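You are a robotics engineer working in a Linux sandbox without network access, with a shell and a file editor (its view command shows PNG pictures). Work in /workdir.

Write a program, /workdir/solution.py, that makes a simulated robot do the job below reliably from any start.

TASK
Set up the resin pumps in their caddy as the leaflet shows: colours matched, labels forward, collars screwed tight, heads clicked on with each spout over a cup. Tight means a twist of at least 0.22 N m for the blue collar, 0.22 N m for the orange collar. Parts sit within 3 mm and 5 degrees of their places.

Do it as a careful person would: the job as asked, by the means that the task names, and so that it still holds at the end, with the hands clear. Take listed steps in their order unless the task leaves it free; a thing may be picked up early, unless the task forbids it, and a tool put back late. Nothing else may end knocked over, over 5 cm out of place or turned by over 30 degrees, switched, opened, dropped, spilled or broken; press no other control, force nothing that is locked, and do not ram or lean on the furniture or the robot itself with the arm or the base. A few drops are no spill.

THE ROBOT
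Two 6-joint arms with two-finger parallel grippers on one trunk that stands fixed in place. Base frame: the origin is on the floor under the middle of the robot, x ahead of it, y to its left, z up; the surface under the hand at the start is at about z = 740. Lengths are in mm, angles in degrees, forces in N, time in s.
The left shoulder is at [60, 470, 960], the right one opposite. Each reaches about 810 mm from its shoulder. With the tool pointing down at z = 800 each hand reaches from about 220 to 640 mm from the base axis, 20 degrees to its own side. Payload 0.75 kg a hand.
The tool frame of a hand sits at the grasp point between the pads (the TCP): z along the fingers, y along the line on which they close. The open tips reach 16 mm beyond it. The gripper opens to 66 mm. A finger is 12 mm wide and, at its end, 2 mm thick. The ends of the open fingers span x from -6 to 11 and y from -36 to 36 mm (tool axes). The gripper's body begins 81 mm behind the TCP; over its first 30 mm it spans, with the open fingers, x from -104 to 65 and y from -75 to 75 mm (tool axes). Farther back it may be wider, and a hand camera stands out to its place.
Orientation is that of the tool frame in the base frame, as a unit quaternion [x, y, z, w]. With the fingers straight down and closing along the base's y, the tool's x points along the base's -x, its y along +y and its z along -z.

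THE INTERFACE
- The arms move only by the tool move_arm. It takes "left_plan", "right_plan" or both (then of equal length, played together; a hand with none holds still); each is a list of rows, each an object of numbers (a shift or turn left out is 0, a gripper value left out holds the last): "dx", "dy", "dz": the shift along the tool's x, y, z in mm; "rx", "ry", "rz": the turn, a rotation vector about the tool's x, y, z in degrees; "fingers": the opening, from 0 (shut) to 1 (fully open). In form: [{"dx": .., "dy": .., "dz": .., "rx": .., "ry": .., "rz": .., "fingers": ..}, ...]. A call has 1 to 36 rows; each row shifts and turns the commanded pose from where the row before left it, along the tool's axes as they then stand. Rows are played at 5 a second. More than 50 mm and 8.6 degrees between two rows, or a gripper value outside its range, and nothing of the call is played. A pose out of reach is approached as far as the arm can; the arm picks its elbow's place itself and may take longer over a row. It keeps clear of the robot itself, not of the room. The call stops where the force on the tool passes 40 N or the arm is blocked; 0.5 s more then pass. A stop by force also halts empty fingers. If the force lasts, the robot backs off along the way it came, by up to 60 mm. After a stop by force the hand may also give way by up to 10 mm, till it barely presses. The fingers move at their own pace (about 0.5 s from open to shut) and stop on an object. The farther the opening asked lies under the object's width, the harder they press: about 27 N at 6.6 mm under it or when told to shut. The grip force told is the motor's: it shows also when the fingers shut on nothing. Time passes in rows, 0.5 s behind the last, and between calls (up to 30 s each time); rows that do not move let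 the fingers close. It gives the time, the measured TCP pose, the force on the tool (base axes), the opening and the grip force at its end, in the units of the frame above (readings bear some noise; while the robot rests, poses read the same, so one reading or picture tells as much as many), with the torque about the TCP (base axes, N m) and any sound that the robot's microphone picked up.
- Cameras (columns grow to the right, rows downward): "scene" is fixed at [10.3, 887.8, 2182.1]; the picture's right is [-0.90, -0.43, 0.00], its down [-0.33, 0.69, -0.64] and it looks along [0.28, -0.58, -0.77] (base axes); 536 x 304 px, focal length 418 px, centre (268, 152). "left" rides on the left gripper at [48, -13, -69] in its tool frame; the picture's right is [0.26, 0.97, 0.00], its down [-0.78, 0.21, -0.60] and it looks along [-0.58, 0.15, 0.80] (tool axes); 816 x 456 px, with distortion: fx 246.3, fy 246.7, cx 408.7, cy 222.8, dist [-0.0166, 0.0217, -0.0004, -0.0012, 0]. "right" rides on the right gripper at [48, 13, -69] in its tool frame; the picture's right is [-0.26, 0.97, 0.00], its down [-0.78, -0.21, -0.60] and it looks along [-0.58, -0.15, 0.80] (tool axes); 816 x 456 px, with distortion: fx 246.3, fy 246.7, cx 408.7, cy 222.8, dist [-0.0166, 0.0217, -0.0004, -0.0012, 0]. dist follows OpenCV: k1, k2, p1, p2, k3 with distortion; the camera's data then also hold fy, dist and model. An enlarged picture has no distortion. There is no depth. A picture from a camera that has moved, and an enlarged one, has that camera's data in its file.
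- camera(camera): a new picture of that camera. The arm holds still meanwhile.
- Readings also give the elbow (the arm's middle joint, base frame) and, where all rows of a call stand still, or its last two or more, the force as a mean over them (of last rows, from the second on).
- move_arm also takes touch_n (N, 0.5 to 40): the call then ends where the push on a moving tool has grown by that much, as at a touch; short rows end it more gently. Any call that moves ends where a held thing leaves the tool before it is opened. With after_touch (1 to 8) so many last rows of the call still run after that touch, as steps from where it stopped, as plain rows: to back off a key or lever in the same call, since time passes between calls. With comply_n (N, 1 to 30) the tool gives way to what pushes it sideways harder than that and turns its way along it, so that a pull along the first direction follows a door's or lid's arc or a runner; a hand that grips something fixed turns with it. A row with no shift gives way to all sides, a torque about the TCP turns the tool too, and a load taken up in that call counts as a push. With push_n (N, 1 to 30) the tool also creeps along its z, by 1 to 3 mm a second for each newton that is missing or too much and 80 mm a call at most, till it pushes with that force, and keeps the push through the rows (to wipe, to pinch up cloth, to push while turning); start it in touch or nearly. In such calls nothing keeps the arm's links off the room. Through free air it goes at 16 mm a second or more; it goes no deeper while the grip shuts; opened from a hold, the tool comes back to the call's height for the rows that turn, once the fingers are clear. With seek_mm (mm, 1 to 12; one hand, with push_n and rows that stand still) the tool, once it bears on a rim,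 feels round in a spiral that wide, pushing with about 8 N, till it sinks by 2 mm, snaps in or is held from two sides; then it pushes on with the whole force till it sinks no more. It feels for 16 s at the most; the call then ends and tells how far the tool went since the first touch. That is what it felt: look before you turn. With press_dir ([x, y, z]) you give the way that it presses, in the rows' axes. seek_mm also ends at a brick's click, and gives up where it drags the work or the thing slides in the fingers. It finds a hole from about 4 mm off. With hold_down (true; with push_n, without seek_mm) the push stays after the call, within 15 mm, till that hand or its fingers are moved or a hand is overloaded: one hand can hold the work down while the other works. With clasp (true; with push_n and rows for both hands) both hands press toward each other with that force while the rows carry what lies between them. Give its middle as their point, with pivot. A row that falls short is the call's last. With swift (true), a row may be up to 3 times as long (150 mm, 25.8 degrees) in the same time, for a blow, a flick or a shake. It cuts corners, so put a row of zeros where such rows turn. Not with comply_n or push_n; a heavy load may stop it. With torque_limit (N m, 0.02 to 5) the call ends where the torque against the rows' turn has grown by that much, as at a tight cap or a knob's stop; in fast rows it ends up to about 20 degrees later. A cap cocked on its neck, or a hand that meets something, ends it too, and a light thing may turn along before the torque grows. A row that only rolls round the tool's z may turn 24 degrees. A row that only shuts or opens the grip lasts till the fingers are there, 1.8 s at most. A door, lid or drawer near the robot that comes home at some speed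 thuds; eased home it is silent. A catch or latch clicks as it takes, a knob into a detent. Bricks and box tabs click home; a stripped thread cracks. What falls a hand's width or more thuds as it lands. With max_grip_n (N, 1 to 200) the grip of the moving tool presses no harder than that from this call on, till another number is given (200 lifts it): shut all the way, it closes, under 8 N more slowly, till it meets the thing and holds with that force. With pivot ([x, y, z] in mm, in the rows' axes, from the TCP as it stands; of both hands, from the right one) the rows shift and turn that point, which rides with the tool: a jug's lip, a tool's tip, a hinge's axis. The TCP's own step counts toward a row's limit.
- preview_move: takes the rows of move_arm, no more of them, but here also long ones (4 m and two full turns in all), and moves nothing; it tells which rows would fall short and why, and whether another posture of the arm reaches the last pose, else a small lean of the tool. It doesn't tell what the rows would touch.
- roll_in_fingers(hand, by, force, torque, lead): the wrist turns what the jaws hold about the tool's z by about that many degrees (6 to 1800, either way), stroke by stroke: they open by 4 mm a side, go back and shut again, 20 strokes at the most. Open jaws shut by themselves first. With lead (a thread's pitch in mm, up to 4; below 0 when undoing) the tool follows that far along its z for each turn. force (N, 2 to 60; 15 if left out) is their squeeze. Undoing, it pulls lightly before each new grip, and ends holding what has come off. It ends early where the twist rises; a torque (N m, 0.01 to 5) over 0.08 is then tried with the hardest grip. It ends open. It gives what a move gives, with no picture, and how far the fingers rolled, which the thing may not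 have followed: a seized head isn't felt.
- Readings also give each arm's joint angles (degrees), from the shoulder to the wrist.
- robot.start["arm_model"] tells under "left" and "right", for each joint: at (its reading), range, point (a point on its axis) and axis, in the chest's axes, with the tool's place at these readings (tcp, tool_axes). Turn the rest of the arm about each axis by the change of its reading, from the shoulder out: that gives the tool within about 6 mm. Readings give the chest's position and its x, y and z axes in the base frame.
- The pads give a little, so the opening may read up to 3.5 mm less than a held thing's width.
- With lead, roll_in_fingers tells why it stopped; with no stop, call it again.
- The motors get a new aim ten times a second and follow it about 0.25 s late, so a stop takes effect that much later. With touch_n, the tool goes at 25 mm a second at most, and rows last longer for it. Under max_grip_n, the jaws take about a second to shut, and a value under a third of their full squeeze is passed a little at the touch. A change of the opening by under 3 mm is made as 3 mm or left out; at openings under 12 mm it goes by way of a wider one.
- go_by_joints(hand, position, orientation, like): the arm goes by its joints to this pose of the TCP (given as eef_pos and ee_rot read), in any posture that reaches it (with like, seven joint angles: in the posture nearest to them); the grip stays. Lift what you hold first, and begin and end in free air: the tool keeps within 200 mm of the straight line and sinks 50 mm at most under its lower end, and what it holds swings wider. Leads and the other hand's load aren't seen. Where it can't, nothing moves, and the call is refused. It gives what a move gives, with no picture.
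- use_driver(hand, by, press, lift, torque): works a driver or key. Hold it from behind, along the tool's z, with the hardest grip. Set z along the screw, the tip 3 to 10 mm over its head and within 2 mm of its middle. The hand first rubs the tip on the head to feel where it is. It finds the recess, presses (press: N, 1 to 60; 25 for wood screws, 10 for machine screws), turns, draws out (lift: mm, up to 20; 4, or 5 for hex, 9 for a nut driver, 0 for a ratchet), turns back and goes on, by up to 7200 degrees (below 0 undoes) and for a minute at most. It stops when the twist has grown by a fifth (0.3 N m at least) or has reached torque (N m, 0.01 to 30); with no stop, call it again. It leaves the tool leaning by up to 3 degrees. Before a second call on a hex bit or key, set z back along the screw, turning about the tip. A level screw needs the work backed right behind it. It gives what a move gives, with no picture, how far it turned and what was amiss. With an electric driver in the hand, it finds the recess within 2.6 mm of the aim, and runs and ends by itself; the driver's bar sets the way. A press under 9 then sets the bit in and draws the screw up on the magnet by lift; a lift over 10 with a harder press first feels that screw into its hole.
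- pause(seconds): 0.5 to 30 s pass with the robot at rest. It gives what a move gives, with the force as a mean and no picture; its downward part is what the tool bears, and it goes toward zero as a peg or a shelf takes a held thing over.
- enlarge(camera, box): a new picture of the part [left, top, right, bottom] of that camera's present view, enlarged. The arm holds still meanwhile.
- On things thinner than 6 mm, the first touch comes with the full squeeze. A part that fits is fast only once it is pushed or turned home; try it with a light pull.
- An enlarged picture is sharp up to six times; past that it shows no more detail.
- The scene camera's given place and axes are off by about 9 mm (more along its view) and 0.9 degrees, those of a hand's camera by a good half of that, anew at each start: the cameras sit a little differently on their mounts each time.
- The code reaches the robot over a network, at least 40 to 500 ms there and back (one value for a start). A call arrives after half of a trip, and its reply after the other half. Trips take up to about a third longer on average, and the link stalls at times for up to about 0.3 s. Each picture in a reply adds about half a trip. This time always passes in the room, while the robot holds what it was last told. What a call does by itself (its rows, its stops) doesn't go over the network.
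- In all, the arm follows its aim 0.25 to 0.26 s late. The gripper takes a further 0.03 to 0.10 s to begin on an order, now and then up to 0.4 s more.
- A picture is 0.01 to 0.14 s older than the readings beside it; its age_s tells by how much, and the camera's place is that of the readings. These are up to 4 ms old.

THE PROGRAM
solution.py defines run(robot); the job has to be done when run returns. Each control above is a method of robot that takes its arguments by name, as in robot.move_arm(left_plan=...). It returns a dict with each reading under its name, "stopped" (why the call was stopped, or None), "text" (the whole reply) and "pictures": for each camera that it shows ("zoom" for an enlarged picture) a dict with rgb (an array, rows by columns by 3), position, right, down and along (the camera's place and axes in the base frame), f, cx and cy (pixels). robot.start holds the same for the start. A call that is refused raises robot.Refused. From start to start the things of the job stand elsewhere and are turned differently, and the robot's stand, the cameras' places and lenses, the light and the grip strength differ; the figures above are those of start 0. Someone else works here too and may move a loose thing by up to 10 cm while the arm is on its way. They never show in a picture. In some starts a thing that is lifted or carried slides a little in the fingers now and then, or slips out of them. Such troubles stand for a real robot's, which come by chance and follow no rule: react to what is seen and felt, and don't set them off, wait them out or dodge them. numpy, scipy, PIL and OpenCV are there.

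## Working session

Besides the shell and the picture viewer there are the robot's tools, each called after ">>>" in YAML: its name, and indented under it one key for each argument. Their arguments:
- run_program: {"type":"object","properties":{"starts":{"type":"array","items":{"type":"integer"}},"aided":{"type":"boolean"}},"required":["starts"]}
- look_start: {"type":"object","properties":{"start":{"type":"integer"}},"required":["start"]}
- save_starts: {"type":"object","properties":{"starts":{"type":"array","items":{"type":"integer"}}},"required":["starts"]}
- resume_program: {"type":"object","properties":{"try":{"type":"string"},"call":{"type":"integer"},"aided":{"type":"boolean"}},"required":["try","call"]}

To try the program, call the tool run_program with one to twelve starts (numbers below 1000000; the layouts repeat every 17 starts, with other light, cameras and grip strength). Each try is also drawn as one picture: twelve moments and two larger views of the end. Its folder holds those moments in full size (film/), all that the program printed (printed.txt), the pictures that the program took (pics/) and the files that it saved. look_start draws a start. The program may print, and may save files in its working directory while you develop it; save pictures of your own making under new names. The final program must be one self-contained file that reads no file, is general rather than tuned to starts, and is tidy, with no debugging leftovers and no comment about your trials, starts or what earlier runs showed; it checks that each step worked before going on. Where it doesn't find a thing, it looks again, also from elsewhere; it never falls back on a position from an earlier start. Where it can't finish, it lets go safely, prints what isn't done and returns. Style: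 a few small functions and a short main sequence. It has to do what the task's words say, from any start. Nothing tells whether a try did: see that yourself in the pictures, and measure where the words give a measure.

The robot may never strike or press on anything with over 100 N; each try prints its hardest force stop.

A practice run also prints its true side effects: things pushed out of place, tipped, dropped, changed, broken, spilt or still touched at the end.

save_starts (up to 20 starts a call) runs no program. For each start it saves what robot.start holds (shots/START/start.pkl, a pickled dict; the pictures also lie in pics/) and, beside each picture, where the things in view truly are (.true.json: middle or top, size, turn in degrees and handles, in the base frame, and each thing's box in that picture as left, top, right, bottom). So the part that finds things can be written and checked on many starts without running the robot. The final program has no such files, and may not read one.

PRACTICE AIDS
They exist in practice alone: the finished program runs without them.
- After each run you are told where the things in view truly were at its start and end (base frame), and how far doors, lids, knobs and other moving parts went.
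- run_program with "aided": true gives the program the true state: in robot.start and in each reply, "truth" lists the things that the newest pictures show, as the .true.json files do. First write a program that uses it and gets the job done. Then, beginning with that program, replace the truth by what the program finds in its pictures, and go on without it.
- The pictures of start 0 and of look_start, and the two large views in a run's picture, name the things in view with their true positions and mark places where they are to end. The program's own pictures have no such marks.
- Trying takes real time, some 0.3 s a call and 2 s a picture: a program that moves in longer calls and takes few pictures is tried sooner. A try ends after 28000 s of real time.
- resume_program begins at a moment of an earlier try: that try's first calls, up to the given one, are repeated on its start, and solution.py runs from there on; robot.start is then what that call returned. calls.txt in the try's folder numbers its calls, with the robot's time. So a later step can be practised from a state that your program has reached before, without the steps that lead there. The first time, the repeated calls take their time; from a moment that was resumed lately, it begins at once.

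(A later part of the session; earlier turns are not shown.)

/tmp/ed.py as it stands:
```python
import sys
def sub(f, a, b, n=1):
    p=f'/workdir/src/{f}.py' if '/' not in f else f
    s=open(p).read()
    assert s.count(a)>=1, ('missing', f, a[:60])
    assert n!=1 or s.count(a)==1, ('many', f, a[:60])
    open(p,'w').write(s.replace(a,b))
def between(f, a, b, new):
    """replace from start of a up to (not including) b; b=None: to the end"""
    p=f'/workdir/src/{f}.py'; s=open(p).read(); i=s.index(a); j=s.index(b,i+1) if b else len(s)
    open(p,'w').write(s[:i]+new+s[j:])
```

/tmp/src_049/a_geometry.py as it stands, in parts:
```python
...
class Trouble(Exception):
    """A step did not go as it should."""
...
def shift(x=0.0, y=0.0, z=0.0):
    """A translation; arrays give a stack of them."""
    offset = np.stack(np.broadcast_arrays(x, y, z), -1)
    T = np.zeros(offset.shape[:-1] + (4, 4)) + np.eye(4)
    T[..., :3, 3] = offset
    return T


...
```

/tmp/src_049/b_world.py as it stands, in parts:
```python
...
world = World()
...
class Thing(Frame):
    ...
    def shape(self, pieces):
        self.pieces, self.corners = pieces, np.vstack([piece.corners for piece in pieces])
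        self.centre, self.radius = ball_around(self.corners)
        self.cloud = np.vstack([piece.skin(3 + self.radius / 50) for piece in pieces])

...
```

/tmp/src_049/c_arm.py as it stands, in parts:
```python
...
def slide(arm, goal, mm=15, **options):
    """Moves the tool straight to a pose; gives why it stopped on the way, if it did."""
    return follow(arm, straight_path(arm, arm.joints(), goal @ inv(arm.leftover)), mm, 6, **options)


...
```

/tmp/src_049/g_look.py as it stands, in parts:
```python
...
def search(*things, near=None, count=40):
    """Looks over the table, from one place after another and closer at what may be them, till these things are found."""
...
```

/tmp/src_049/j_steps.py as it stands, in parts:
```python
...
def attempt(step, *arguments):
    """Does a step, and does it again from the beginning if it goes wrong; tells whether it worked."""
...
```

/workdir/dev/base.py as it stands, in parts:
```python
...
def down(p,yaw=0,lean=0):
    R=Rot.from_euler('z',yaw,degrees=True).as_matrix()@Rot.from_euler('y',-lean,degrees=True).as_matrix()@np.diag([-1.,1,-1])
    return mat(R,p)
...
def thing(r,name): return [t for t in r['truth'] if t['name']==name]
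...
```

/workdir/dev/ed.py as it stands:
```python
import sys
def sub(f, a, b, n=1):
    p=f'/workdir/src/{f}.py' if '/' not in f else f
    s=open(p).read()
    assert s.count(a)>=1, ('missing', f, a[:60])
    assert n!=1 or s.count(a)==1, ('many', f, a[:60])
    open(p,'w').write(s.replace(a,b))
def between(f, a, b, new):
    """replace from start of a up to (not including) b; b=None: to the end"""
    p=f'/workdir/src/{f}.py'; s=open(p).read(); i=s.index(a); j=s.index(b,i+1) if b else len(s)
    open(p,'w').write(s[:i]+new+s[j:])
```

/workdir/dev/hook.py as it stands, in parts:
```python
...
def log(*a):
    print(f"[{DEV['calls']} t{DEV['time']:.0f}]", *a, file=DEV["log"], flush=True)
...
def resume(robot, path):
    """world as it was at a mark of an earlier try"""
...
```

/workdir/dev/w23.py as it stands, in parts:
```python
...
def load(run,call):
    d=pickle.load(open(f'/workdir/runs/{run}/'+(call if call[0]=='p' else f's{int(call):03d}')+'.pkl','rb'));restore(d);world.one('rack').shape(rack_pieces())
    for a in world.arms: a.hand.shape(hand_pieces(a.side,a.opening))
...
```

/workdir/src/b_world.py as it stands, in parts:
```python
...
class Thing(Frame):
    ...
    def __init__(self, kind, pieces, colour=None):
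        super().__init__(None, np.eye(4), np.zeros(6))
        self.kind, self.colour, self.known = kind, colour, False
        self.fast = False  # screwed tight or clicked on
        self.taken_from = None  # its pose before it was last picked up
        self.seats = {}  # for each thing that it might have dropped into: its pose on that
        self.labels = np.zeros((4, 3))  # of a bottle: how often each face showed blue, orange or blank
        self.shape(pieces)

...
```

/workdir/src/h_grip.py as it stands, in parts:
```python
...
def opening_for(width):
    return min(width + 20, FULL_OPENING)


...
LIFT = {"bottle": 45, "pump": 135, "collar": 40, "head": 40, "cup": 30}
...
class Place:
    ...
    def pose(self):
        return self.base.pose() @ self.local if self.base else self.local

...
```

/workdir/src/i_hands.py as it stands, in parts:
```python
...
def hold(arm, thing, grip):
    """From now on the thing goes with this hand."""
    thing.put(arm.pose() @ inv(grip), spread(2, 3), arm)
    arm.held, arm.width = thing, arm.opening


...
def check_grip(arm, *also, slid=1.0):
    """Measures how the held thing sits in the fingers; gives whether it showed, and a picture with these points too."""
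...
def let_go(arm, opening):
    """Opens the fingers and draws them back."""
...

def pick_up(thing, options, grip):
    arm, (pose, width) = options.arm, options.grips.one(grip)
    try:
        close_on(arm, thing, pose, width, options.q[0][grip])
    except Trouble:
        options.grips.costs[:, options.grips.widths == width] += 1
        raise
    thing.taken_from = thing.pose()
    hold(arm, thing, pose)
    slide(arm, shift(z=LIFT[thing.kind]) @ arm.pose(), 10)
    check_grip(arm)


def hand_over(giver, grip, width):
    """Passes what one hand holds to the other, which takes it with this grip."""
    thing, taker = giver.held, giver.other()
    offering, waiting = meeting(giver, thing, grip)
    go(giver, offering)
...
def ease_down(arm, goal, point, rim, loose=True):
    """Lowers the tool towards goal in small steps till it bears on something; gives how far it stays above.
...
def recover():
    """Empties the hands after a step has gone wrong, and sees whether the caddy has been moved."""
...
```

```bash
cd /workdir; dev/brief 053; W=150 dev/lg 053_start5115 0 400 | grep -v "fine\|PIC\| left [0-9]\| right [0-9]" | sed -n 30,200p
```

```text
053_start5100 [97] !! drag_caddy the caddy is not where it was; [305] replan blue bottle  8; calls 351 drags 4
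053_start5101 [137] !! set_down the caddy is not where it was; [171] STOP at 40 N; [261] replan blue bottle  8; [261] replan blue bottle  0; [261] replan blue bottle  -4; [261] >> draw_out blue bottle; [273] replan blue bottle  8; calls 333 drags 4
053_start5102 [96] LEFT; [158] !! set_down the caddy is not where it was; calls 321 drags 5
053_start5105 [152] !! set_down the caddy is not where it was; calls 322 drags 4
053_start5110 [96] STOP  arm was blocked; the commanded pose is now the measured one; [113] STOP at 40 N; [180] !! set_down the caddy is not where it was; calls 334 drags 6
053_start5113 [123] LEFT; [123] !! set_down the left arm was stopped: stopped in row 24 (left hand): the held thing left the tool; the commanded pose is now the measured one; [123] LEFT; [123] !! install the left arm was stopped: stopped in row 24 (left hand): the held thing left the tool; the commanded pose is now the measured one; [123] LEFT; [172] !! set_down the caddy is not where it was; calls 337 drags 3
053_start5115 [99] STOP  arm was blocked; the commanded pose is now the measured one; [161] !! set_down the caddy is not where it was; [278] !! pick_up the fingers did not get hold of the blue bottle; [305] !! hand_over the blue bottle is not where it was; [306] !! set_down the blue bottle cannot be set down as it is held; [308] LEFT; [308] !! set_down the left arm was stopped: stopped in row 18 (left hand): the held thing left the tool; the commanded pose is now the measured one; [308] LEFT; [352] replan blue bottle  8; calls 395 drags 4
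053_start5116 [129] !! set_down the caddy is not where it was; calls 282 drags 3
[38] >> scan 15
[40] rack q 0.91 seen 0.57 chi 3 [5.8 3.2 -0.2] tilt 0/0 yaw -89/-90
[40] orange collar q 0.99 seen 0.44 chi 0 [7. 4.7 3.8] tilt 1/0 yaw 3/109
[40] orange collar q 1.00 seen 0.42 chi 1 [7. 5. 5.] tilt 2/0 yaw 3/109
[40] >> scan 
[42] caddy q 0.92 seen 0.94 chi 1 [4. 4. 0.3] tilt 0/0 yaw -91/-91
[42] rack q 0.98 seen 0.19 chi 2 [6. 3.3 -0.3] tilt 0/0 yaw -89/-90
[42] bottle q 0.87 seen 0.93 chi 0 [4.5 6.4 -1.2] tilt 64/64 yaw -91/-91
[42] bottle q 0.87 seen 0.93 chi 0 [4.4 6.4 -1.1] tilt 64/64 yaw -91/-91
[42] >> scan 20
[44] caddy q 0.75 seen 0.64 chi 1 [4.1 4.1 0.3] tilt 0/0 yaw -91/-91
[44] cup q 0.96 seen 1.00 chi 0 [-1.2 11.6 -6.9] tilt 4/0 yaw 17/-18
[44] cup q 0.94 seen 1.00 chi 2 [-3.5 15.7 -10.4] tilt 3/0 yaw 10/-18
[44] bottle q 0.80 seen 0.88 chi 0 [0.8 10.3 -4.5] tilt 0/0 yaw 5/-86
[44] bottle q 0.80 seen 0.88 chi 0 [0.8 10.2 -4.5] tilt 0/0 yaw 5/-86
[44] cup q 0.80 seen 1.00 chi 0 [-0.5 11.5 -13.2] tilt 1/0 yaw -5/-89
[44] cup q 0.86 seen 1.00 chi 1 [-0.8 12.3 -14.8] tilt 1/0 yaw -5/-89
[44] >> scan 
[47] caddy q 0.77 seen 0.58 chi 1 [4. 4.4 0.3] tilt 0/0 yaw -91/-91
[47] >> scan 15
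[49] >> scan 
[52] caddy q 0.89 seen 0.76 chi 0 [3.9 4.3 0.3] tilt 0/0 yaw -91/-91
[52] >> scan 
[55] caddy q 0.79 seen 0.97 chi 2 [3.8 4.3 0.3] tilt 0/0 yaw -91/-91
[55] rack q 0.88 seen 0.24 chi 1 [5.8 3.3 -0.3] tilt 0/0 yaw -89/-90
[55] >> scan 
[58] caddy q 0.92 seen 0.50 chi 0 [3.8 4.3 0.3] tilt 0/0 yaw -91/-91
[58] >> scan 15
[60] rack q 0.85 seen 0.39 chi 5 [5.5 3.5 -0.3] tilt 0/0 yaw -89/-90
[60] orange head q 0.95 seen 1.00 chi 0 [7. 2.2 -2.4] tilt 91/90 yaw 30/31
[60] orange head q 0.96 seen 1.00 chi 0 [7. 2.1 -2.5] tilt 91/90 yaw 31/31
[60] >> scan 15
[63] caddy q 0.75 seen 0.34 chi 0 [3.7 4.4 0.3] tilt 0/0 yaw -91/-91
[63] board q 0.96 seen 0.58 chi 5 [1.8 4.8 -0.2] tilt 0/0 yaw 92/-88
[63] board q 0.96 seen 0.59 chi 1 [1.6 4.9 -0.2] tilt 0/0 yaw 92/-88
[63] >> locate orange head 1
[66] orange head q 0.91 seen 1.00 chi 2 [7. 2.6 -1.7] tilt 92/90 yaw 30/31
[66] >> locate orange collar 1
[68] orange collar q 0.79 seen 1.00 chi 5 [6.4 4.5 1.9] tilt 0/0 yaw 3/109
[68] >> locate blue head 1
[70] blue head q 0.88 seen 1.00 chi 0 [6.6 3.7 0.3] tilt 179/180 yaw -125/144
[70] << refit 1
[70] >> locate blue collar 1
[72] blue collar q 0.97 seen 1.00 chi 5 [4.3 5.8 0.2] tilt 16/16 yaw 1/-159
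[72] >> locate cup 1
[75] << refit 0
[76] cup q 0.91 seen 1.00 chi 22 [0.8 8. -5.9] tilt 3/0 yaw -5/-89
[77] cup q 0.79 seen 0.88 chi 8 [0.8 8.1 -5.8] tilt 2/0 yaw -5/-89
[77] >> locate bottle 1
[79] bottle q 0.91 seen 1.00 chi 9 [2.3 7.4 -0.1] tilt 64/64 yaw -91/-91
[79] >> locate bottle 1
[81] bottle q 0.89 seen 1.00 chi 6 [0.2 8.1 -1.6] tilt 1/0 yaw 4/-86
[81] >> locate cup 1
[83] cup q 0.99 seen 1.00 chi 0 [-0.9 7.4 -1.5] tilt 1/0 yaw 10/-18
[83] << refit 1
[83] >> bring_caddy
[83] >> drag_caddy caddy 1.0
[83] >> locate caddy 1 
[86] caddy q 0.91 seen 0.93 chi 0 [3.1 5.2 0.5] tilt 0/0 yaw -91/-91
[89] caddy q 0.94 seen 0.42 chi 2 [3.3 5.4 0.5] tilt 0/0 yaw -91/-91
[91] caddy q 0.95 seen 0.30 chi 1 [3.4 5.5 0.5] tilt 0/0 yaw -91/-91
[102] >> drag_caddy caddy 1.1333333333333333
[102] >> locate caddy 1 
[104] caddy q 0.89 seen 0.97 chi 4 [3.4 5.4 0. ] tilt 0/0 yaw 164/164
[106] caddy q 0.86 seen 0.74 chi 2 [3.9 5.4 0. ] tilt 0/0 yaw 164/164
[108] caddy q 0.82 seen 0.67 chi 2 [4. 5.5 0. ] tilt 0/0 yaw 164/164
[119] >> drag_caddy caddy 1.2666666666666666
[119] >> locate caddy 1 
[121] caddy q 0.90 seen 0.91 chi 2 [3.7 4.6 0. ] tilt 0/0 yaw 174/173
[121] >> locate rack 1
[123] rack q 0.79 seen 0.80 chi 1 [5.9 6.5 -0.4] tilt 0/0 yaw -89/-89
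[123] >> locate orange head 1
[125] orange head q 0.93 seen 1.00 chi 6 [7. 4.1 -0.7] tilt 91/90 yaw 30/31
[125] >> locate orange collar 1
[127] orange collar q 0.82 seen 1.00 chi 2 [5.5 5.5 1.6] tilt 0/0 yaw 3/109
[127] >> locate blue head 1
[129] blue head q 0.86 seen 1.00 chi 0 [5.8 4.4 -0.1] tilt 180/180 yaw -125/144
[129] >> locate blue collar 1
[131] blue collar q 0.96 seen 1.00 chi 0 [3.9 7.1 0.6] tilt 16/16 yaw 2/-160
[131] >> locate cup 1
[134] cup q 0.94 seen 1.00 chi 15 [1.1 8.7 -5.1] tilt 2/0 yaw -5/-89
[134] >> locate bottle 1
[136] bottle q 0.91 seen 1.00 chi 3 [2.4 8.1 0.2] tilt 64/64 yaw -91/-91
[136] >> locate bottle 1
[138] bottle q 0.91 seen 1.00 chi 1 [0.4 8.3 -1. ] tilt 1/0 yaw 4/-86
[138] >> locate cup 1
[140] cup q 0.99 seen 1.00 chi 1 [-0.8 7.8 -1.3] tilt 1/0 yaw 10/-18
[140] >> install bottle
[140] >> locate bottle 1
[142] bottle q 0.88 seen 1.00 chi 1 [0.6 8.1 -1.1] tilt 0/0 yaw 4/-86
[144] bottle q 0.71 seen 1.00 chi 2 [0.8 7.9 -1. ] tilt 1/0 yaw 4/-86
[144] SITS orange bottle [449.1 -9. 0.5 94.4]
[144] >> plan_transfer orange bottle 8
[144] << plan 2.5 left w27.4 h15 lean30 at[-4.8 -1.3 127.7] None [280.2 -103.1 756. ] cpu 1.0
[144] >> pick_up orange bottle 
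[148] orange bottle q 0.88 seen 0.84 chi 1 [1. 7.7 -0.9] tilt 1/0 yaw 4/-86
[150] orange bottle q 0.85 seen 0.78 chi 1 [1. 7.6 -1. ] tilt 1/0 yaw 4/-86
[154] orange bottle q 0.75 seen 0.73 chi 3 [0.9 7.1 -0.1] tilt 3/3 yaw 6/-85
[154] >> set_down left 
[156] orange bottle q 0.78 seen 0.72 chi 8 [5.7 4.4 -2.3] tilt 3/3 yaw -92/178
[156] >> call_watcher left 
[158] orange bottle q 0.81 seen 0.72 chi 0 [5.4 4.5 -3.3] tilt 3/3 yaw -92/178
[159] orange bottle q 0.81 seen 0.97 chi 5 [4.5 3.8 -1.5] tilt 3/3 yaw -92/178
[161] !! set_down the caddy is not where it was
[161] !! install the caddy is not where it was
[161] >> recover
[162] >> set_down left 
[165] orange bottle q 0.71 seen 0.71 chi 0 [-0.7 4.4 -0.9] tilt 2/2 yaw 180/89
[167] orange bottle q 0.72 seen 0.71 chi 0 [-0.3 4.1 -1.4] tilt 0/0 yaw 180/89
[170] orange bottle q 0.70 seen 0.71 chi 0 [-1.2 4.7 -1. ] tilt 0/0 yaw 180/89
[177] << ease_down -0.8
[179] >> locate caddy 1
[183] caddy q 0.95 seen 0.88 chi 1 [3.6 3.7 0.1] tilt 0/0 yaw 174/173
[184] caddy q 0.95 seen 0.88 chi 0 [3.8 3.6 0.1] tilt 0/0 yaw 174/173
[184] >> bring_caddy
[184] >> drag_caddy caddy 1.0
[184] >> locate caddy 1 
[186] caddy q 0.92 seen 0.91 chi 0 [3.6 3.6 0.1] tilt 0/0 yaw 174/173
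[189] caddy q 0.87 seen 0.63 chi 2 [3.1 4.1 0.1] tilt 0/0 yaw 174/173
[191] caddy q 0.86 seen 0.60 chi 0 [3. 4. 0.1] tilt 0/0 yaw 174/173
[201] >> drag_caddy caddy 1.1333333333333333
[201] >> locate caddy 1 
[203] caddy q 0.89 seen 0.95 chi 3 [3.5 2.5 0. ] tilt 0/0 yaw 173/172
[203] >> locate rack 1
[205] rack q 0.98 seen 0.66 chi 1 [5.3 3.9 -0.4] tilt 0/0 yaw -89/-89
[205] >> locate orange head 1
[207] orange head q 0.94 seen 1.00 chi 2 [6.7 3.7 -0.5] tilt 91/90 yaw 30/31
[207] >> locate orange collar 1
[209] orange collar q 0.90 seen 1.00 chi 1 [5.4 4.9 1.3] tilt 0/0 yaw 3/109
[209] >> locate blue head 1
[211] blue head q 0.85 seen 1.00 chi 0 [5.9 4. -0.7] tilt 180/180 yaw -125/144
[211] >> locate blue collar 1
[213] blue collar q 0.95 seen 1.00 chi 0 [4.1 6.6 0.7] tilt 16/16 yaw 2/-160
[213] >> locate cup 1
[216] cup q 0.99 seen 1.00 chi 13 [1.7 7.9 -4.3] tilt 1/0 yaw -5/-89
[216] >> locate bottle 1
[218] bottle q 0.92 seen 1.00 chi 2 [2.7 7.4 0.3] tilt 64/64 yaw -91/-91
[218] >> locate orange bottle 1
[220] orange bottle q 0.93 seen 1.00 chi 1 [0.6 4.7 -0.9] tilt 1/0 yaw 180/89
[220] >> locate cup 1
[222] cup q 0.98 seen 1.00 chi 2 [0.2 6.8 -1.1] tilt 1/0 yaw 10/-18
[222] >> install orange bottle
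[222] >> locate orange bottle 1
[224] orange bottle q 0.94 seen 1.00 chi 2 [0.5 4.8 -1.2] tilt 1/0 yaw 180/89
[224] SITS orange bottle [318.7 -17.2 0.8 -82.8]
[224] >> plan_transfer orange bottle 8
[224] << plan 2.0 left w27.4 h180 lean-60 at[-4.3 0. 121.5] None [282.7 -96.2 756. ] cpu 0.1
[224] >> pick_up orange bottle 
[227] orange bottle q 0.90 seen 0.94 chi 0 [0.5 4.7 -1.2] tilt 1/0 yaw 180/89
[229] orange bottle q 0.83 seen 0.91 chi 0 [0.5 4.7 -1.2] tilt 1/0 yaw 180/89
[234] orange bottle q 0.81 seen 0.66 chi 0 [0.6 4.5 -1.7] tilt 1/0 yaw 180/89
[234] >> set_down left 
[236] orange bottle q 0.88 seen 0.65 chi 0 [5.3 4.4 -3.5] tilt 1/1 yaw -97/172
[236] >> call_watcher left 
[238] orange bottle q 0.89 seen 0.65 chi 0 [4.6 4.8 -3.5] tilt 1/1 yaw -97/172
[239] orange bottle q 0.89 seen 0.64 chi 0 [4.3 4.1 1.1] tilt 1/1 yaw -97/172
[239] << refit 1
[239] caddy q 0.87 seen 0.10 chi 6 [4.9 3.4 0. ] tilt 0/0 yaw 172/172
[239] caddy q 0.67 seen 0.61 chi 3 [4.9 3. 0. ] tilt 0/0 yaw 173/172
[239] SITS vague orange bottle [-0.2 0.7 0. ]
[241] orange bottle q 0.89 seen 0.65 chi 6 [4.3 2.5 -0.1] tilt 0/0 yaw -98/172
[242] orange bottle q 0.91 seen 0.63 chi 2 [4.4 2.6 0.2] tilt 0/0 yaw -98/172
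[242] caddy q 0.99 seen 0.10 chi 1 [5.1 2.7 0. ] tilt 0/0 yaw 172/172
[242] caddy q 0.69 seen 0.60 chi 1 [5.2 2.6 0. ] tilt 0/0 yaw 172/172
[245] orange bottle q 0.89 seen 0.65 chi 1 [4.6 2.5 -0.1] tilt 0/0 yaw -97/172
[246] orange bottle q 0.90 seen 0.67 chi 4 [4.4 2.7 -0.1] tilt 0/0 yaw -97/172
[246] caddy q 0.98 seen 0.08 chi 2 [5.2 2.6 0. ] tilt 0/0 yaw 172/172
[246] caddy q 0.73 seen 0.53 chi 4 [5.3 2.7 0. ] tilt 0/0 yaw 172/172
[260] << ease_down -0.8
[263] >> locate orange bottle 1
[266] orange bottle q 0.93 seen 0.76 chi 1 [4. 3.8 0.7] tilt 0/0 yaw -97/172
```

View /workdir/runs/053_start5115/film.png

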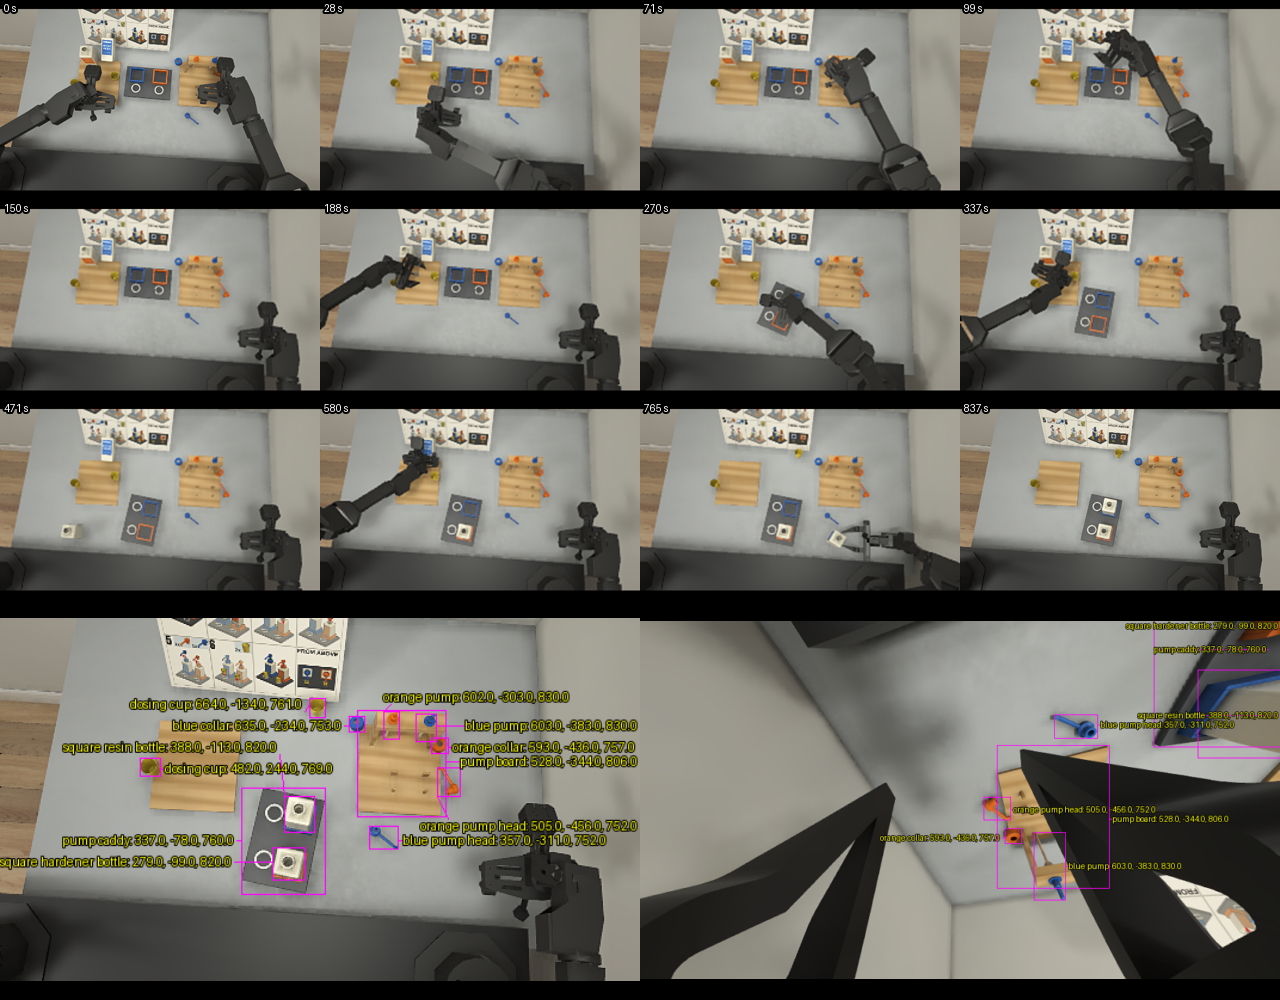

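```bash
cd /workdir; W=190 dev/lg 053_start5115 266 356 | grep -v "fine\|PIC"
```

```text
[266] orange bottle q 0.93 seen 0.76 chi 1 [4. 3.8 0.7] tilt 0/0 yaw -97/172
[266] SITS orange bottle [1.2 0.7 0.4 0.2]
[266] >> install bottle
[266] >> locate bottle 1
[267] right 12 [263.7, -481.2, 1003.2] F [5.5, 1.2, 1.0] w 66.0 
[268] left 17 [608.1, 141.4, 895.9] F [-10.7, 6.4, 0.4] w 66.0 
[269] bottle q 0.92 seen 1.00 chi 1 [2.7 7. 0.5] tilt 64/64 yaw -91/-91
[269] SITS blue bottle [314.3 6.9 63.8 96.9]
[269] >> plan_transfer blue bottle 8
[269] << plan 10.3 left w56.0 h90 lean110 at[0. 0. 55.] w27.4 h120 lean-70 at[0. 0. 119.] [392.9 -110.3 755.9] cpu 2.1
[269] >> pick_up blue bottle 
[270] left 19 [631.3, 107.7, 819.3] F [-8.6, 9.3, 3.7] w 66.0 
[271] left 4 [625.6, 103.2, 818.0] F [12.6, -10.3, -5.4] w 66.0 
[272] blue bottle q 0.72 seen 0.93 chi 2 [2.7 6.8 0.5] tilt 64/64 yaw -91/-91
[273] left 6 [641.2, 104.0, 805.0] F [-11.3, 9.0, 3.3] w 66.0 
[274] blue bottle q 0.70 seen 0.91 chi 2 [2.9 6.7 0.5] tilt 64/64 yaw -91/-91
[275] left 5 [657.6, 100.0, 789.7] F [-6.5, 6.2, 2.8] w 66.0 
[276] left 4 [656.8, 105.1, 781.4] F [1.1, -1.4, 2.0] w 66.0 
[276] >> let_go left 66.0
[277] left 2 [656.8, 105.3, 781.1] F [0.5, -1.1, 1.9] w 66.0 
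[278] left 7 [624.1, 105.4, 815.5] F [11.5, -10.2, -5.0] w 66.0 
[278] !! pick_up the fingers did not get hold of the blue bottle
[278] !! install the fingers did not get hold of the blue bottle
[278] >> recover
[278] >> locate caddy 1
[279] left 19 [269.2, 479.1, 1000.2] F [5.5, -2.0, 1.9] w 66.0 
[280] right 12 [381.0, -161.1, 918.2] F [-6.1, -5.9, 0.3] w 66.0 
[281] caddy q 0.95 seen 0.73 chi 1 [5.2 2.6 0. ] tilt 0/0 yaw 172/172
[281] >> install orange bottle
[281] >> locate orange bottle 1
[282] right 5 [329.2, -151.4, 931.2] F [1.3, 1.0, -4.2] w 66.0 
[283] orange bottle q 0.92 seen 0.88 chi 2 [4.4 3.5 0.5] tilt 1/0 yaw -98/172
[283] SITS orange bottle [1.2 0.5 0.4 0.1]
[283] >> install blue bottle
[283] >> locate blue bottle 1
[284] right 12 [262.6, -486.8, 997.7] F [4.6, -1.0, 2.0] w 66.0 
[285] left 17 [614.3, 144.6, 896.4] F [-10.6, 7.7, 0.5] w 66.0 
[286] blue bottle q 0.92 seen 1.00 chi 0 [2.1 6.1 0.8] tilt 64/64 yaw -90/-91
[286] SITS blue bottle [313.6 7.5 64.1 97.1]
[286] >> plan_transfer blue bottle 8
[286] << plan 11.3 left w56.0 h90 lean110 at[0. 0. 55.] w27.4 h120 lean-70 at[0. 0. 119.] [393.1 -110.4 755.9] cpu 1.6
[286] >> pick_up blue bottle 
[287] left 19 [629.4, 104.0, 818.9] F [-8.9, 8.0, 2.7] w 66.0 
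[288] left 4 [625.2, 106.5, 818.7] F [11.8, -10.2, -6.4] w 66.0 
[289] blue bottle q 0.71 seen 0.91 chi 1 [2.5 6. 1.1] tilt 64/64 yaw -90/-91
[290] left 6 [639.3, 103.3, 806.8] F [-10.8, 9.7, 3.4] w 66.0 
[291] blue bottle q 0.71 seen 0.91 chi 2 [2.6 5.9 1.2] tilt 64/64 yaw -90/-91
[292] left 5 [659.1, 104.4, 789.3] F [-12.6, 10.6, 4.0] w 66.0 
[293] left 3 [659.0, 103.1, 789.1] F [-12.9, 9.5, 4.4] w 66.0 
[294] left 3 [659.3, 103.1, 789.0] F [4.7, -4.7, 1.2] w 66.0 
[295] left 3 [658.6, 105.3, 787.9] F [-8.0, 7.3, 3.9] w 66.0 
[296] left 2 {'max_grip_n': 200} [658.8, 105.0, 787.7] F [4.9, -3.9, 2.4] w 55.8 
[297] left 9 [657.3, 108.6, 830.9] F [7.5, -5.8, -4.9] w 55.8 
[298] << refit 0
[298] >> hand_over left 27.4
[299] left 20 [371.1, 18.8, 1069.9] F [8.4, -7.3, -8.1] w 55.5 
[300] << refit 0
[301] right 17 [417.9, -30.2, 1124.0] F [-11.1, -6.1, -1.9] w 47.1 
[302] right 5 [406.1, -35.3, 1130.8] F [12.2, 6.8, 1.7] w 47.1 
[303] right 5 [406.3, -34.1, 1125.0] F [1.0, 0.3, 3.3] w 47.1 
[304] << refit 0
[305] !! hand_over the blue bottle is not where it was
[305] !! install the blue bottle is not where it was
[305] >> recover
[306] left 6 [372.7, 20.5, 1108.9] F [0.3, 0.6, -11.2] w 55.5 
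[306] >> set_down left 
[306] !! set_down the blue bottle cannot be set down as it is held
[306] >> set_down left 
[306] !! set_down the blue bottle cannot be set down as it is held
[306] >> set_down left 
[306] !! set_down the blue bottle cannot be set down as it is held
[306] >> set_down left 
[306] !! set_down the blue bottle cannot be set down as it is held
[306] >> set_down left 
[306] !! set_down the blue bottle cannot be set down as it is held
[306] >> set_down left 
[306] !! set_down the blue bottle cannot be set down as it is held
[306] >> set_down left 
[306] !! set_down the blue bottle cannot be set down as it is held
[306] >> set_down left 
[307] right 17 [260.4, -482.3, 1004.1] F [4.3, 0.8, 1.4] w 47.1 
[308] left 30 [433.0, 77.4, 876.9] F [-2.7, 0.6, 0.7] w 0.0 stopped in row 18 (left hand): the held thing left the tool; the commanded pose is now the measured one
[308] !! set_down the left arm was stopped: stopped in row 18 (left hand): the held thing left the tool; the commanded pose is now the measured one
[308] >> let_go left 66.0
[309] left 2 [432.9, 77.0, 877.0] F [-0.5, -1.2, -0.1] w 65.7 
[310] left 6 [410.6, 98.4, 909.1] F [5.7, -6.4, -4.3] w 65.7 
[310] >> locate caddy 1
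[311] left 17 [267.0, 479.0, 995.4] F [5.4, -0.6, 1.5] w 65.7 
[312] right 19 [364.0, -102.7, 944.2] F [-6.1, -7.0, -1.4] w 66.0 
[313] caddy q 0.87 seen 0.75 chi 3 [5.2 2.8 0. ] tilt 0/0 yaw 172/172
[313] >> install orange bottle
[313] >> locate orange bottle 1
[314] right 4 [304.3, -94.9, 950.8] F [4.9, 6.3, -0.5] w 66.0 
[315] orange bottle q 0.95 seen 0.86 chi 1 [4.6 3.6 0.4] tilt 0/0 yaw -98/172
[315] SITS orange bottle [0.9 0.4 0.2 0.1]
[315] >> install blue bottle
[315] >> locate blue bottle 1
[315] >> scan 15
[316] right 18 [257.2, -489.7, 998.1] F [5.3, -1.0, 2.0] w 66.0 
[317] left 12 [414.2, 165.6, 981.2] F [-6.0, 4.4, -2.0] w 65.7 
[318] board q 0.99 seen 0.71 chi 5 [5.2 4.1 -0.2] tilt 0/0 yaw 92/-89
[318] blue bottle q 0.79 seen 0.94 chi 0 [7.4 2.6 -1.5] tilt 90/90 yaw 99/166
[318] blue bottle q 0.79 seen 0.95 chi 0 [7.4 2.5 -1.6] tilt 90/90 yaw 103/166
[319] left 12 [271.1, 475.9, 997.2] F [6.2, -1.6, 1.0] w 65.7 
[320] right 15 [478.8, -88.6, 870.6] F [-7.2, -5.9, -0.2] w 66.0 
[321] blue bottle q 0.93 seen 0.92 chi 0 [3.1 5.2 -0.9] tilt 90/90 yaw 130/166
[321] << refit 1
[321] SITS blue bottle [193.9 11.2 90.1 -122.9]
[321] >> plan_transfer blue bottle 8
[321] << plan 11.1 right w56.0 h180 lean-50 at[0. 0. 55.] None [270. -320. 740.] cpu 2.0
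[321] >> pick_up blue bottle 
[322] right 22 [481.8, -40.1, 795.2] F [-6.1, -5.9, 3.9] w 66.0 
[323] right 3 [480.5, -38.8, 797.0] F [-6.0, -5.8, 0.3] w 66.0 
[324] blue bottle q 0.84 seen 0.95 chi 2 [3.6 5.8 -0.2] tilt 90/90 yaw 130/166
[325] right 5 [485.5, -23.3, 785.8] F [-7.3, -7.6, 3.0] w 66.0 
[326] blue bottle q 0.80 seen 0.68 chi 0 [3.4 5.8 -0.2] tilt 90/90 yaw 131/166
[327] right 5 [488.7, -6.3, 766.0] F [-8.4, -8.4, 3.9] w 66.0 
[328] right 3 [487.7, -7.6, 763.4] F [0.8, 1.2, 2.4] w 66.0 
[329] right 3 [488.2, -7.9, 763.1] F [-5.1, -3.0, 3.2] w 66.0 
[330] right 3 [489.1, -9.7, 762.9] F [-7.7, -5.8, 2.5] w 66.0 
[331] right 3 [490.1, -8.4, 764.4] F [-8.2, -5.1, 3.7] w 66.0 
[332] right 2 {'max_grip_n': 200} [490.6, -8.1, 764.4] F [-7.2, -6.2, 2.9] w 55.8 
[333] right 9 [487.4, -12.2, 803.0] F [12.7, 9.8, -9.5] w 55.8 
[334] blue bottle q 0.64 seen 0.45 chi 0 [4. 5.2 0.1] tilt 90/89 yaw 151/166
[334] >> set_down right 
[335] right 28 [273.0, -320.7, 830.5] F [-4.2, -5.3, -0.8] w 55.8 
[336] blue bottle q 0.64 seen 0.45 chi 0 [6.6 5.4 -1. ] tilt 2/1 yaw -120/150
[337] right 4 [271.5, -328.8, 830.6] F [-0.8, 0.6, -2.0] w 55.8 
[338] blue bottle q 0.65 seen 0.45 chi 0 [7.3 5.4 -0.9] tilt 1/2 yaw -120/150
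[339] right 5 [271.6, -328.3, 808.0] F [-3.0, -3.1, 0.1] w 55.8 
[340] right 3 [271.5, -326.8, 809.4] F [-3.7, -4.3, -1.1] w 55.8 
[341] blue bottle q 0.65 seen 0.45 chi 0 [7.2 5.4 -1.1] tilt 0/1 yaw -120/150
[342] right 3 [270.8, -326.4, 808.7] F [-3.6, -3.7, 0.2] w 55.8 
[343] right 3 [271.2, -327.2, 805.4] F [-3.9, -4.0, 0.6] w 55.8 
[344] right 3 [271.5, -326.5, 803.1] F [-2.5, -3.7, 0.3] w 55.8 
[345] right 3 [271.9, -325.9, 799.8] F [-2.0, -2.2, 1.2] w 55.8 
[346] right 3 [271.6, -326.2, 799.2] F [-3.0, -1.7, 8.8] w 55.8 
[347] right 3 [271.5, -326.2, 799.0] F [-3.6, -2.8, 12.4] w 55.8 
[348] right 3 [271.6, -326.1, 799.0] F [-5.1, -3.6, 5.1] w 55.8 
[348] << ease_down -1.4
[348] >> let_go right 66.0
[349] right 2 [272.7, -325.1, 797.5] F [-3.3, -2.6, 1.5] w 65.7 
[350] right 6 [289.2, -295.5, 824.6] F [-4.0, -4.3, 0.8] w 65.7 
[350] >> locate blue bottle 1
[351] right 5 [302.3, -265.1, 919.0] F [5.5, 5.7, -2.0] w 65.7 
[352] blue bottle q 0.94 seen 1.00 chi 0 [6.7 5. -0.3] tilt 0/0 yaw -119/150
[352] SITS blue bottle [243.6 -15.8 0.2 -21.9]
[352] >> plan_transfer blue bottle 8
[352] << plan 0.3 right w27.4 h30 lean-70 at[0. 0. 119.] None [393.2 -110.3 755.9] cpu 0.0
[352] >> pick_up blue bottle 
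[353] right 23 [258.8, -358.7, 879.3] F [-3.5, 1.7, 3.2] w 47.7 
[354] blue bottle q 0.88 seen 0.89 chi 9 [5.4 3.6 -1. ] tilt 0/0 yaw -120/150
[355] right 5 [258.5, -342.3, 870.9] F [2.2, -2.2, 2.2] w 47.7 
[356] blue bottle q 0.86 seen 0.82 chi 1 [5.3 3.6 -1. ] tilt 0/0 yaw -120/150
```

```bash
cd /workdir; grep -n "PIC" runs/053_start5115/log.txt | awk '{n=substr($1,index($1,"[")+1)+0} n>=286 && n<=306'; ls dev; grep -n "^\[29[6-9] \|^\[30[0-8] " runs/053_start5115/log.txt | grep -i "heard\|slid" | head; python3 - <<'P'
import pickle,glob
for f in sorted(glob.glob('/workdir/runs/053_start5115/p*.pkl')):
    d=pickle.load(open(f,'rb'))
    if 289<=d['call']<=305: print(f[-8:], d['call'], d['arm'], [(t['centre'],t['tilt'],t['yaw']) for t in d['truth'].get('square resin bottle',[])])
P
```

```text
567:[286 t611] PIC 101 left f 478
576:[289 t619] PIC 102 left f 383
580:[291 t622] PIC 103 left f 348
593:[298 t634] PIC 104 left f 245
598:[300 t641] PIC 105 left f 245
605:[304 t651] PIC 106 right f 543
608:[305 t651] PIC 107 right f 245
base.py
brief
cad.pkl
cal.py
ed.py
eng0.py
hook.py
kinfit.py
lay.py
ld.py
lg
ls_
m_bot.py
m_cad.py
m_col.py
m_fric.py
m_head.py
m_lay.py
m_moved.py
m_screw.py
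m_sing.py
m_stair.py
m_survey.py
mkres
mont.py
off.py
s1.py
t1.py
t2.py
t3.py
t4.py
t5.py
t6.py
t7.py
t8.py
t9.py
tips.pkl
u1.py
u2.py
u3.py
u4.py
u5.py
w1.py
w10.py
w11.py
w12.py
w13.py
w14.py
w15.py
w16.py
w17.py
w18.py
w19.py
w2.py
w20.py
w21.py
w22.py
w23.py
w24.py
w25.py
w26.py
w27.py
w28.py
w29.py
w3.py
w30.py
w31.py
w32.py
w33.py
w34.py
w35.py
w36.py
w37.py
w38.py
w39.py
w4.py
w40.py
w41.py
w42.py
w43.py
w44.py
w45.py
w46.py
w47.py
w5.py
w6.py
w7.py
w8.py
w9.py
p102.pkl 289 left [([668.0, 107.0, 791.0], 64, -91.0)]
p103.pkl 291 left [([668.0, 107.0, 791.0], 64, -91.0)]
p104.pkl 298 left [([667.0, 112.0, 789.0], 68, -91.0)]
p105.pkl 300 left [([367.0, -11.0, 1042.0], 44, 172.0)]
p106.pkl 304 right [([367.0, -10.0, 1043.0], 44, 172.0)]
p107.pkl 305 right [([367.0, -10.0, 1043.0], 44, 172.0)]
```

```bash
cd /workdir; python3 - <<'P'
import pickle,cv2,numpy as np
ims=[]
for n in (101,103,104,105,106,107):
    d=pickle.load(open(f'runs/053_start5115/p{n}.pkl','rb'))
    im=cv2.imdecode(d['jpg'],1); s=500/im.shape[1]; im=cv2.resize(im,(500,int(im.shape[0]*s)))
    im=np.pad(im,((0,max(0,290-im.shape[0])),(0,0),(0,0)))[:290]; cv2.putText(im,str(n),(3,15),0,0.5,(0,0,255)); ims.append(im)
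cv2.imwrite('v/b5115.png',np.vstack([np.hstack(ims[:3]),np.hstack(ims[3:])]))
P
```

```text
(no output)
```

View /workdir/v/b5115.png

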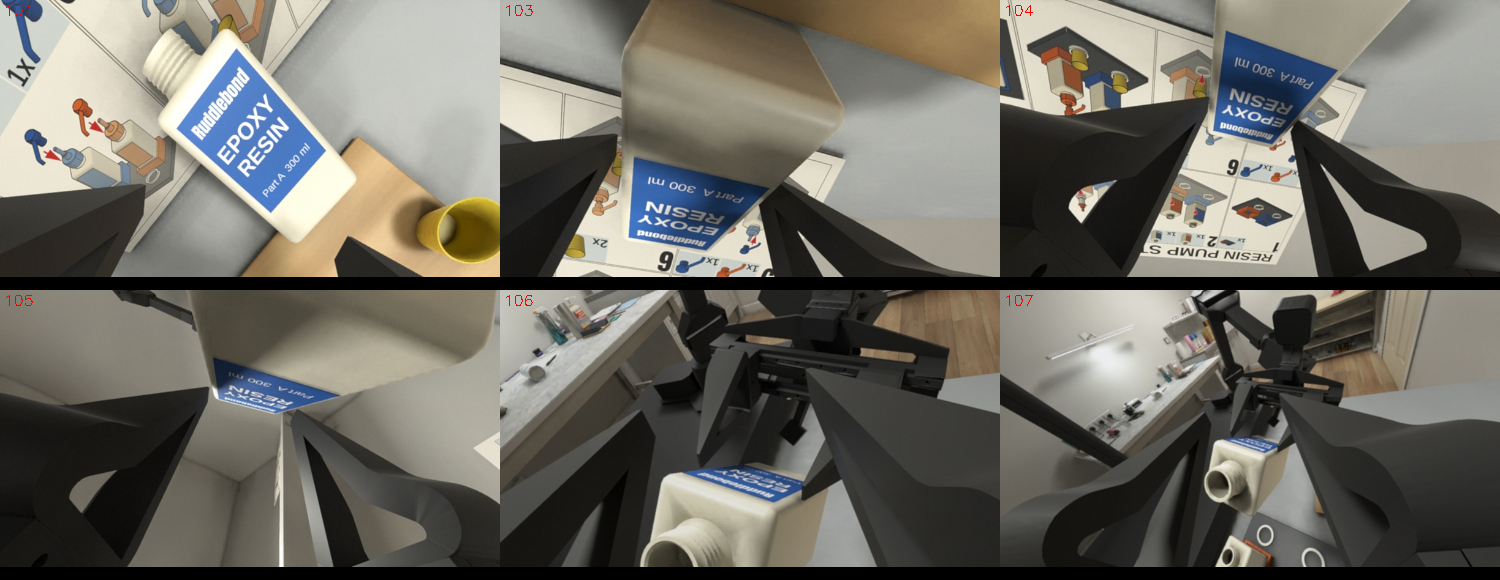

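```bash
cd /workdir; python3 - <<'P'
import glob,re,collections
tot=collections.Counter(); bad=[]
for f in sorted(glob.glob('runs/04[3-9]_*/log.txt')+glob.glob('runs/05*/log.txt')):
    L=open(f).read().split('\n'); i=0
    for i,l in enumerate(L):
        if '>> pick_up' in l:
            kind=[k for k in ('bottle','pump','collar','head','cup') if k in l][0]
            j=i+1
            while j<len(L) and not re.search(r'>> (set_down|hand_over|recover)|!! pick_up',L[j]): j+=1
            if j>=len(L) or '!!' in L[j]: continue
            seg=L[i:j]; k=max(n for n,s in enumerate(seg) if 'PIC' in s)
            tot[kind]+=1
            if not any('fused' in s for s in seg[k:]):
                # what followed
                m=j
                while m<len(L) and not re.search(r'>> (let_go|recover)',L[m]): m+=1
                pics=sum('PIC' in s for s in L[j:m]); fused=sum('fused' in s and kind in s for s in L[j:m])
                bad.append((f.split('/')[1],kind,L[j][:40],pics,fused,L[m][:40] if m<len(L) else ''))
print(tot)
for b in bad: print(b)
P
```

```text
Counter({'bottle': 204, 'head': 102, 'cup': 101, 'collar': 99, 'pump': 98})
('043_start42', 'pump', '[314 t527] >> set_down right ', 13, 13, '[346 t572] >> let_go right 23.6')
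('046_start1702', 'pump', '[256 t457] >> set_down right ', 13, 11, '[291 t506] >> let_go right 23.6')
('046_start1705', 'head', '[607 t1137] >> hand_over right  26.0', 3, 0, '[613 t1152] >> recover')
('046_start1732', 'head', '[569 t1042] >> hand_over right  26.0', 2, 1, '[574 t1056] >> recover')
('049_start3406', 'pump', '[256 t494] >> set_down right ', 13, 11, '[291 t550] >> let_go right 23.8')
('049_start3415', 'bottle', '[172 t378] >> hand_over left  27.4', 3, 3, '[183 t402] >> let_go left 66.0')
('053_start5115', 'bottle', '[298 t634] >> hand_over left  27.4', 3, 0, '[305 t651] >> recover')
```

```bash
cd /workdir; python3 - <<'P'
import sys; sys.path.insert(0,'dev')
from ed import *
sub('i_hands','''def pick_up(thing, options, grip):
    arm,''','''def pick_up(thing, options, grip):
    """Lifts a thing; the first time that it then doesn't show in the fingers as it should, it is put back down."""
    arm,''')
sub('i_hands','''    hold(arm, thing, pose)
    slide(arm, shift(z=LIFT[thing.kind]) @ arm.pose(), 10)
    check_grip(arm)
''','''    hold(arm, thing, pose)
    low = arm.pose()
    slide(arm, shift(z=LIFT[thing.kind]) @ low, 10)
    if not (check_grip(arm)[0] or thing.kind == "pump" or thing.put_back):
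        thing.put_back = True
        ease_down(arm, low, np.zeros(3), LIFT[thing.kind], loose=False)
        let_go(arm, opening_for(width))
        raise Trouble(f"the {thing} has slid in the fingers")
''')
sub('b_world','''        self.seats = {}''','''        self.put_back = False  # it has been put back down for sliding in the fingers
        self.seats = {}''')
P
cat > dev/m_pb.py <<'P'

def run(robot):
    resume(robot, STATE)
    print("bottles", attempt(fit_bottles))
    for arm in world.arms:
        attempt(park, arm)
P
ls runs/053_start5115/s*.pkl | tr '\n' ' '; sed -n 283,290p runs/053_start5115/calls.txt; dev/mkres 053_start5115 283 dev/m_pb.py
```

```text
runs/053_start5115/s083.pkl runs/053_start5115/s140.pkl runs/053_start5115/s184.pkl runs/053_start5115/s222.pkl runs/053_start5115/s266.pkl runs/053_start5115/s281.pkl runs/053_start5115/s283.pkl runs/053_start5115/s313.pkl runs/053_start5115/s315.pkl 283 602.6 s enlarge
284 606.2 s move_arm
285 610.6 s move_arm
286 611.0 s enlarge
287 617.6 s move_arm
288 619.3 s move_arm
289 619.7 s enlarge
290 622.1 s move_arm
2610 solution.py
```

```bash
cd /workdir; cat > dev/m_pb.py <<'P'

def run(robot):
    resume(robot, STATE)
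    arm = next(arm for arm in world.arms if arm.held)
    thing = arm.held
    low = shift(z=-LIFT[thing.kind]) @ arm.pose()
    print("seen", check_grip(arm)[0])
    thing.put_back = True
    ease_down(arm, low, np.zeros(3), LIFT[thing.kind], loose=False)
    let_go(arm, opening_for(arm.width))
    recover()
    print("done", attempt(fit_bottles) if thing.kind == "bottle" else attempt(fit_head, thing))
    for arm in world.arms:
        attempt(park, arm)
P
dev/mkres 053_start5115 p104 dev/m_pb.py; grep -n "^\[569 \|^\[568 " runs/046_start1732/log.txt; grep -n "^\[607 \|^\[606 " runs/046_start1705/log.txt
```

```text
2618 solution.py
1175:[568 t1042]     move_arm right 7 {} [475.3, -462.8, 793.2] F [6.5, 2.4, -6.2] w 14.8  
1176:[569 t1042] PIC 168 right f 608
1177:[569 t1042] >> refit  orange head
1178:[569 t1042] << refit 0
1179:[569 t1042] >> hand_over right  26.0
1245:[606 t1137]     move_arm right 8 {} [415.7, -526.2, 801.4] F [0.6, -1.4, -4.3] w 10.9  
1246:[607 t1137] PIC 179 right f 562
1247:[607 t1137] >> refit  orange head
1248:[607 t1137] << refit 0
1249:[607 t1137] >> hand_over right  26.0
```

>>> resume_program:
  try: "053_start5115"
  call: 298
  aided: true

```text
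start 5115: the program ran to its end; ended at 789 s after 77 calls; force stops 0; side effects: none; picture: runs/054_start5115/film.png
truly, at the start (base frame, mm): pump caddy middle [517.0, -94.0, 760.0], turned -91.0 degrees; square resin bottle middle [668.0, 106.0, 791.0], turned -91.0 degrees; blue pump middle [603.0, -383.0, 830.0], turned -90.0 degrees; dosing cup middle [484.0, 243.0, 769.0], turned -18.0 degrees; square hardener bottle middle [614.0, 188.0, 812.0], turned -86.0 degrees; orange pump middle [602.0, -303.0, 830.0], turned -90.0 degrees; dosing cup middle [531.0, 63.0, 769.0], turned -89.0 degrees; blue collar middle [635.0, -234.0, 753.0], turned -159.0 degrees; blue pump head middle [357.0, -311.0, 752.0], turned 144.0 degrees; orange collar middle [592.0, -436.0, 757.0], turned 109.0 degrees; orange pump head middle [505.0, -456.0, 752.0], turned 31.0 degrees; pump board middle [528.0, -343.0, 806.0], turned -90.0 degrees; bottle board middle [505.0, 146.0, 744.0], turned -88.0 degrees
truly, at the end (base frame, mm): pump caddy middle [337.0, -78.0, 760.0], turned 172.0 degrees; square resin bottle middle [389.0, -113.0, 820.0], turned 172.0 degrees; blue pump middle [603.0, -383.0, 830.0], turned -89.0 degrees; dosing cup middle [481.0, 244.0, 769.0], turned -19.0 degrees; square hardener bottle middle [279.0, -99.0, 820.0], turned 172.0 degrees; orange pump middle [602.0, -303.0, 830.0], turned -89.0 degrees; dosing cup middle [526.0, 64.0, 769.0], turned -89.0 degrees; blue collar middle [635.0, -234.0, 753.0], turned -160.0 degrees; blue pump head middle [357.0, -311.0, 752.0], turned 144.0 degrees; orange collar middle [593.0, -436.0, 757.0], turned 109.0 degrees; orange pump head middle [505.0, -456.0, 752.0], turned 31.0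 degrees; pump board middle [528.0, -344.0, 806.0], turned -89.0 degrees
seen False
done True
```

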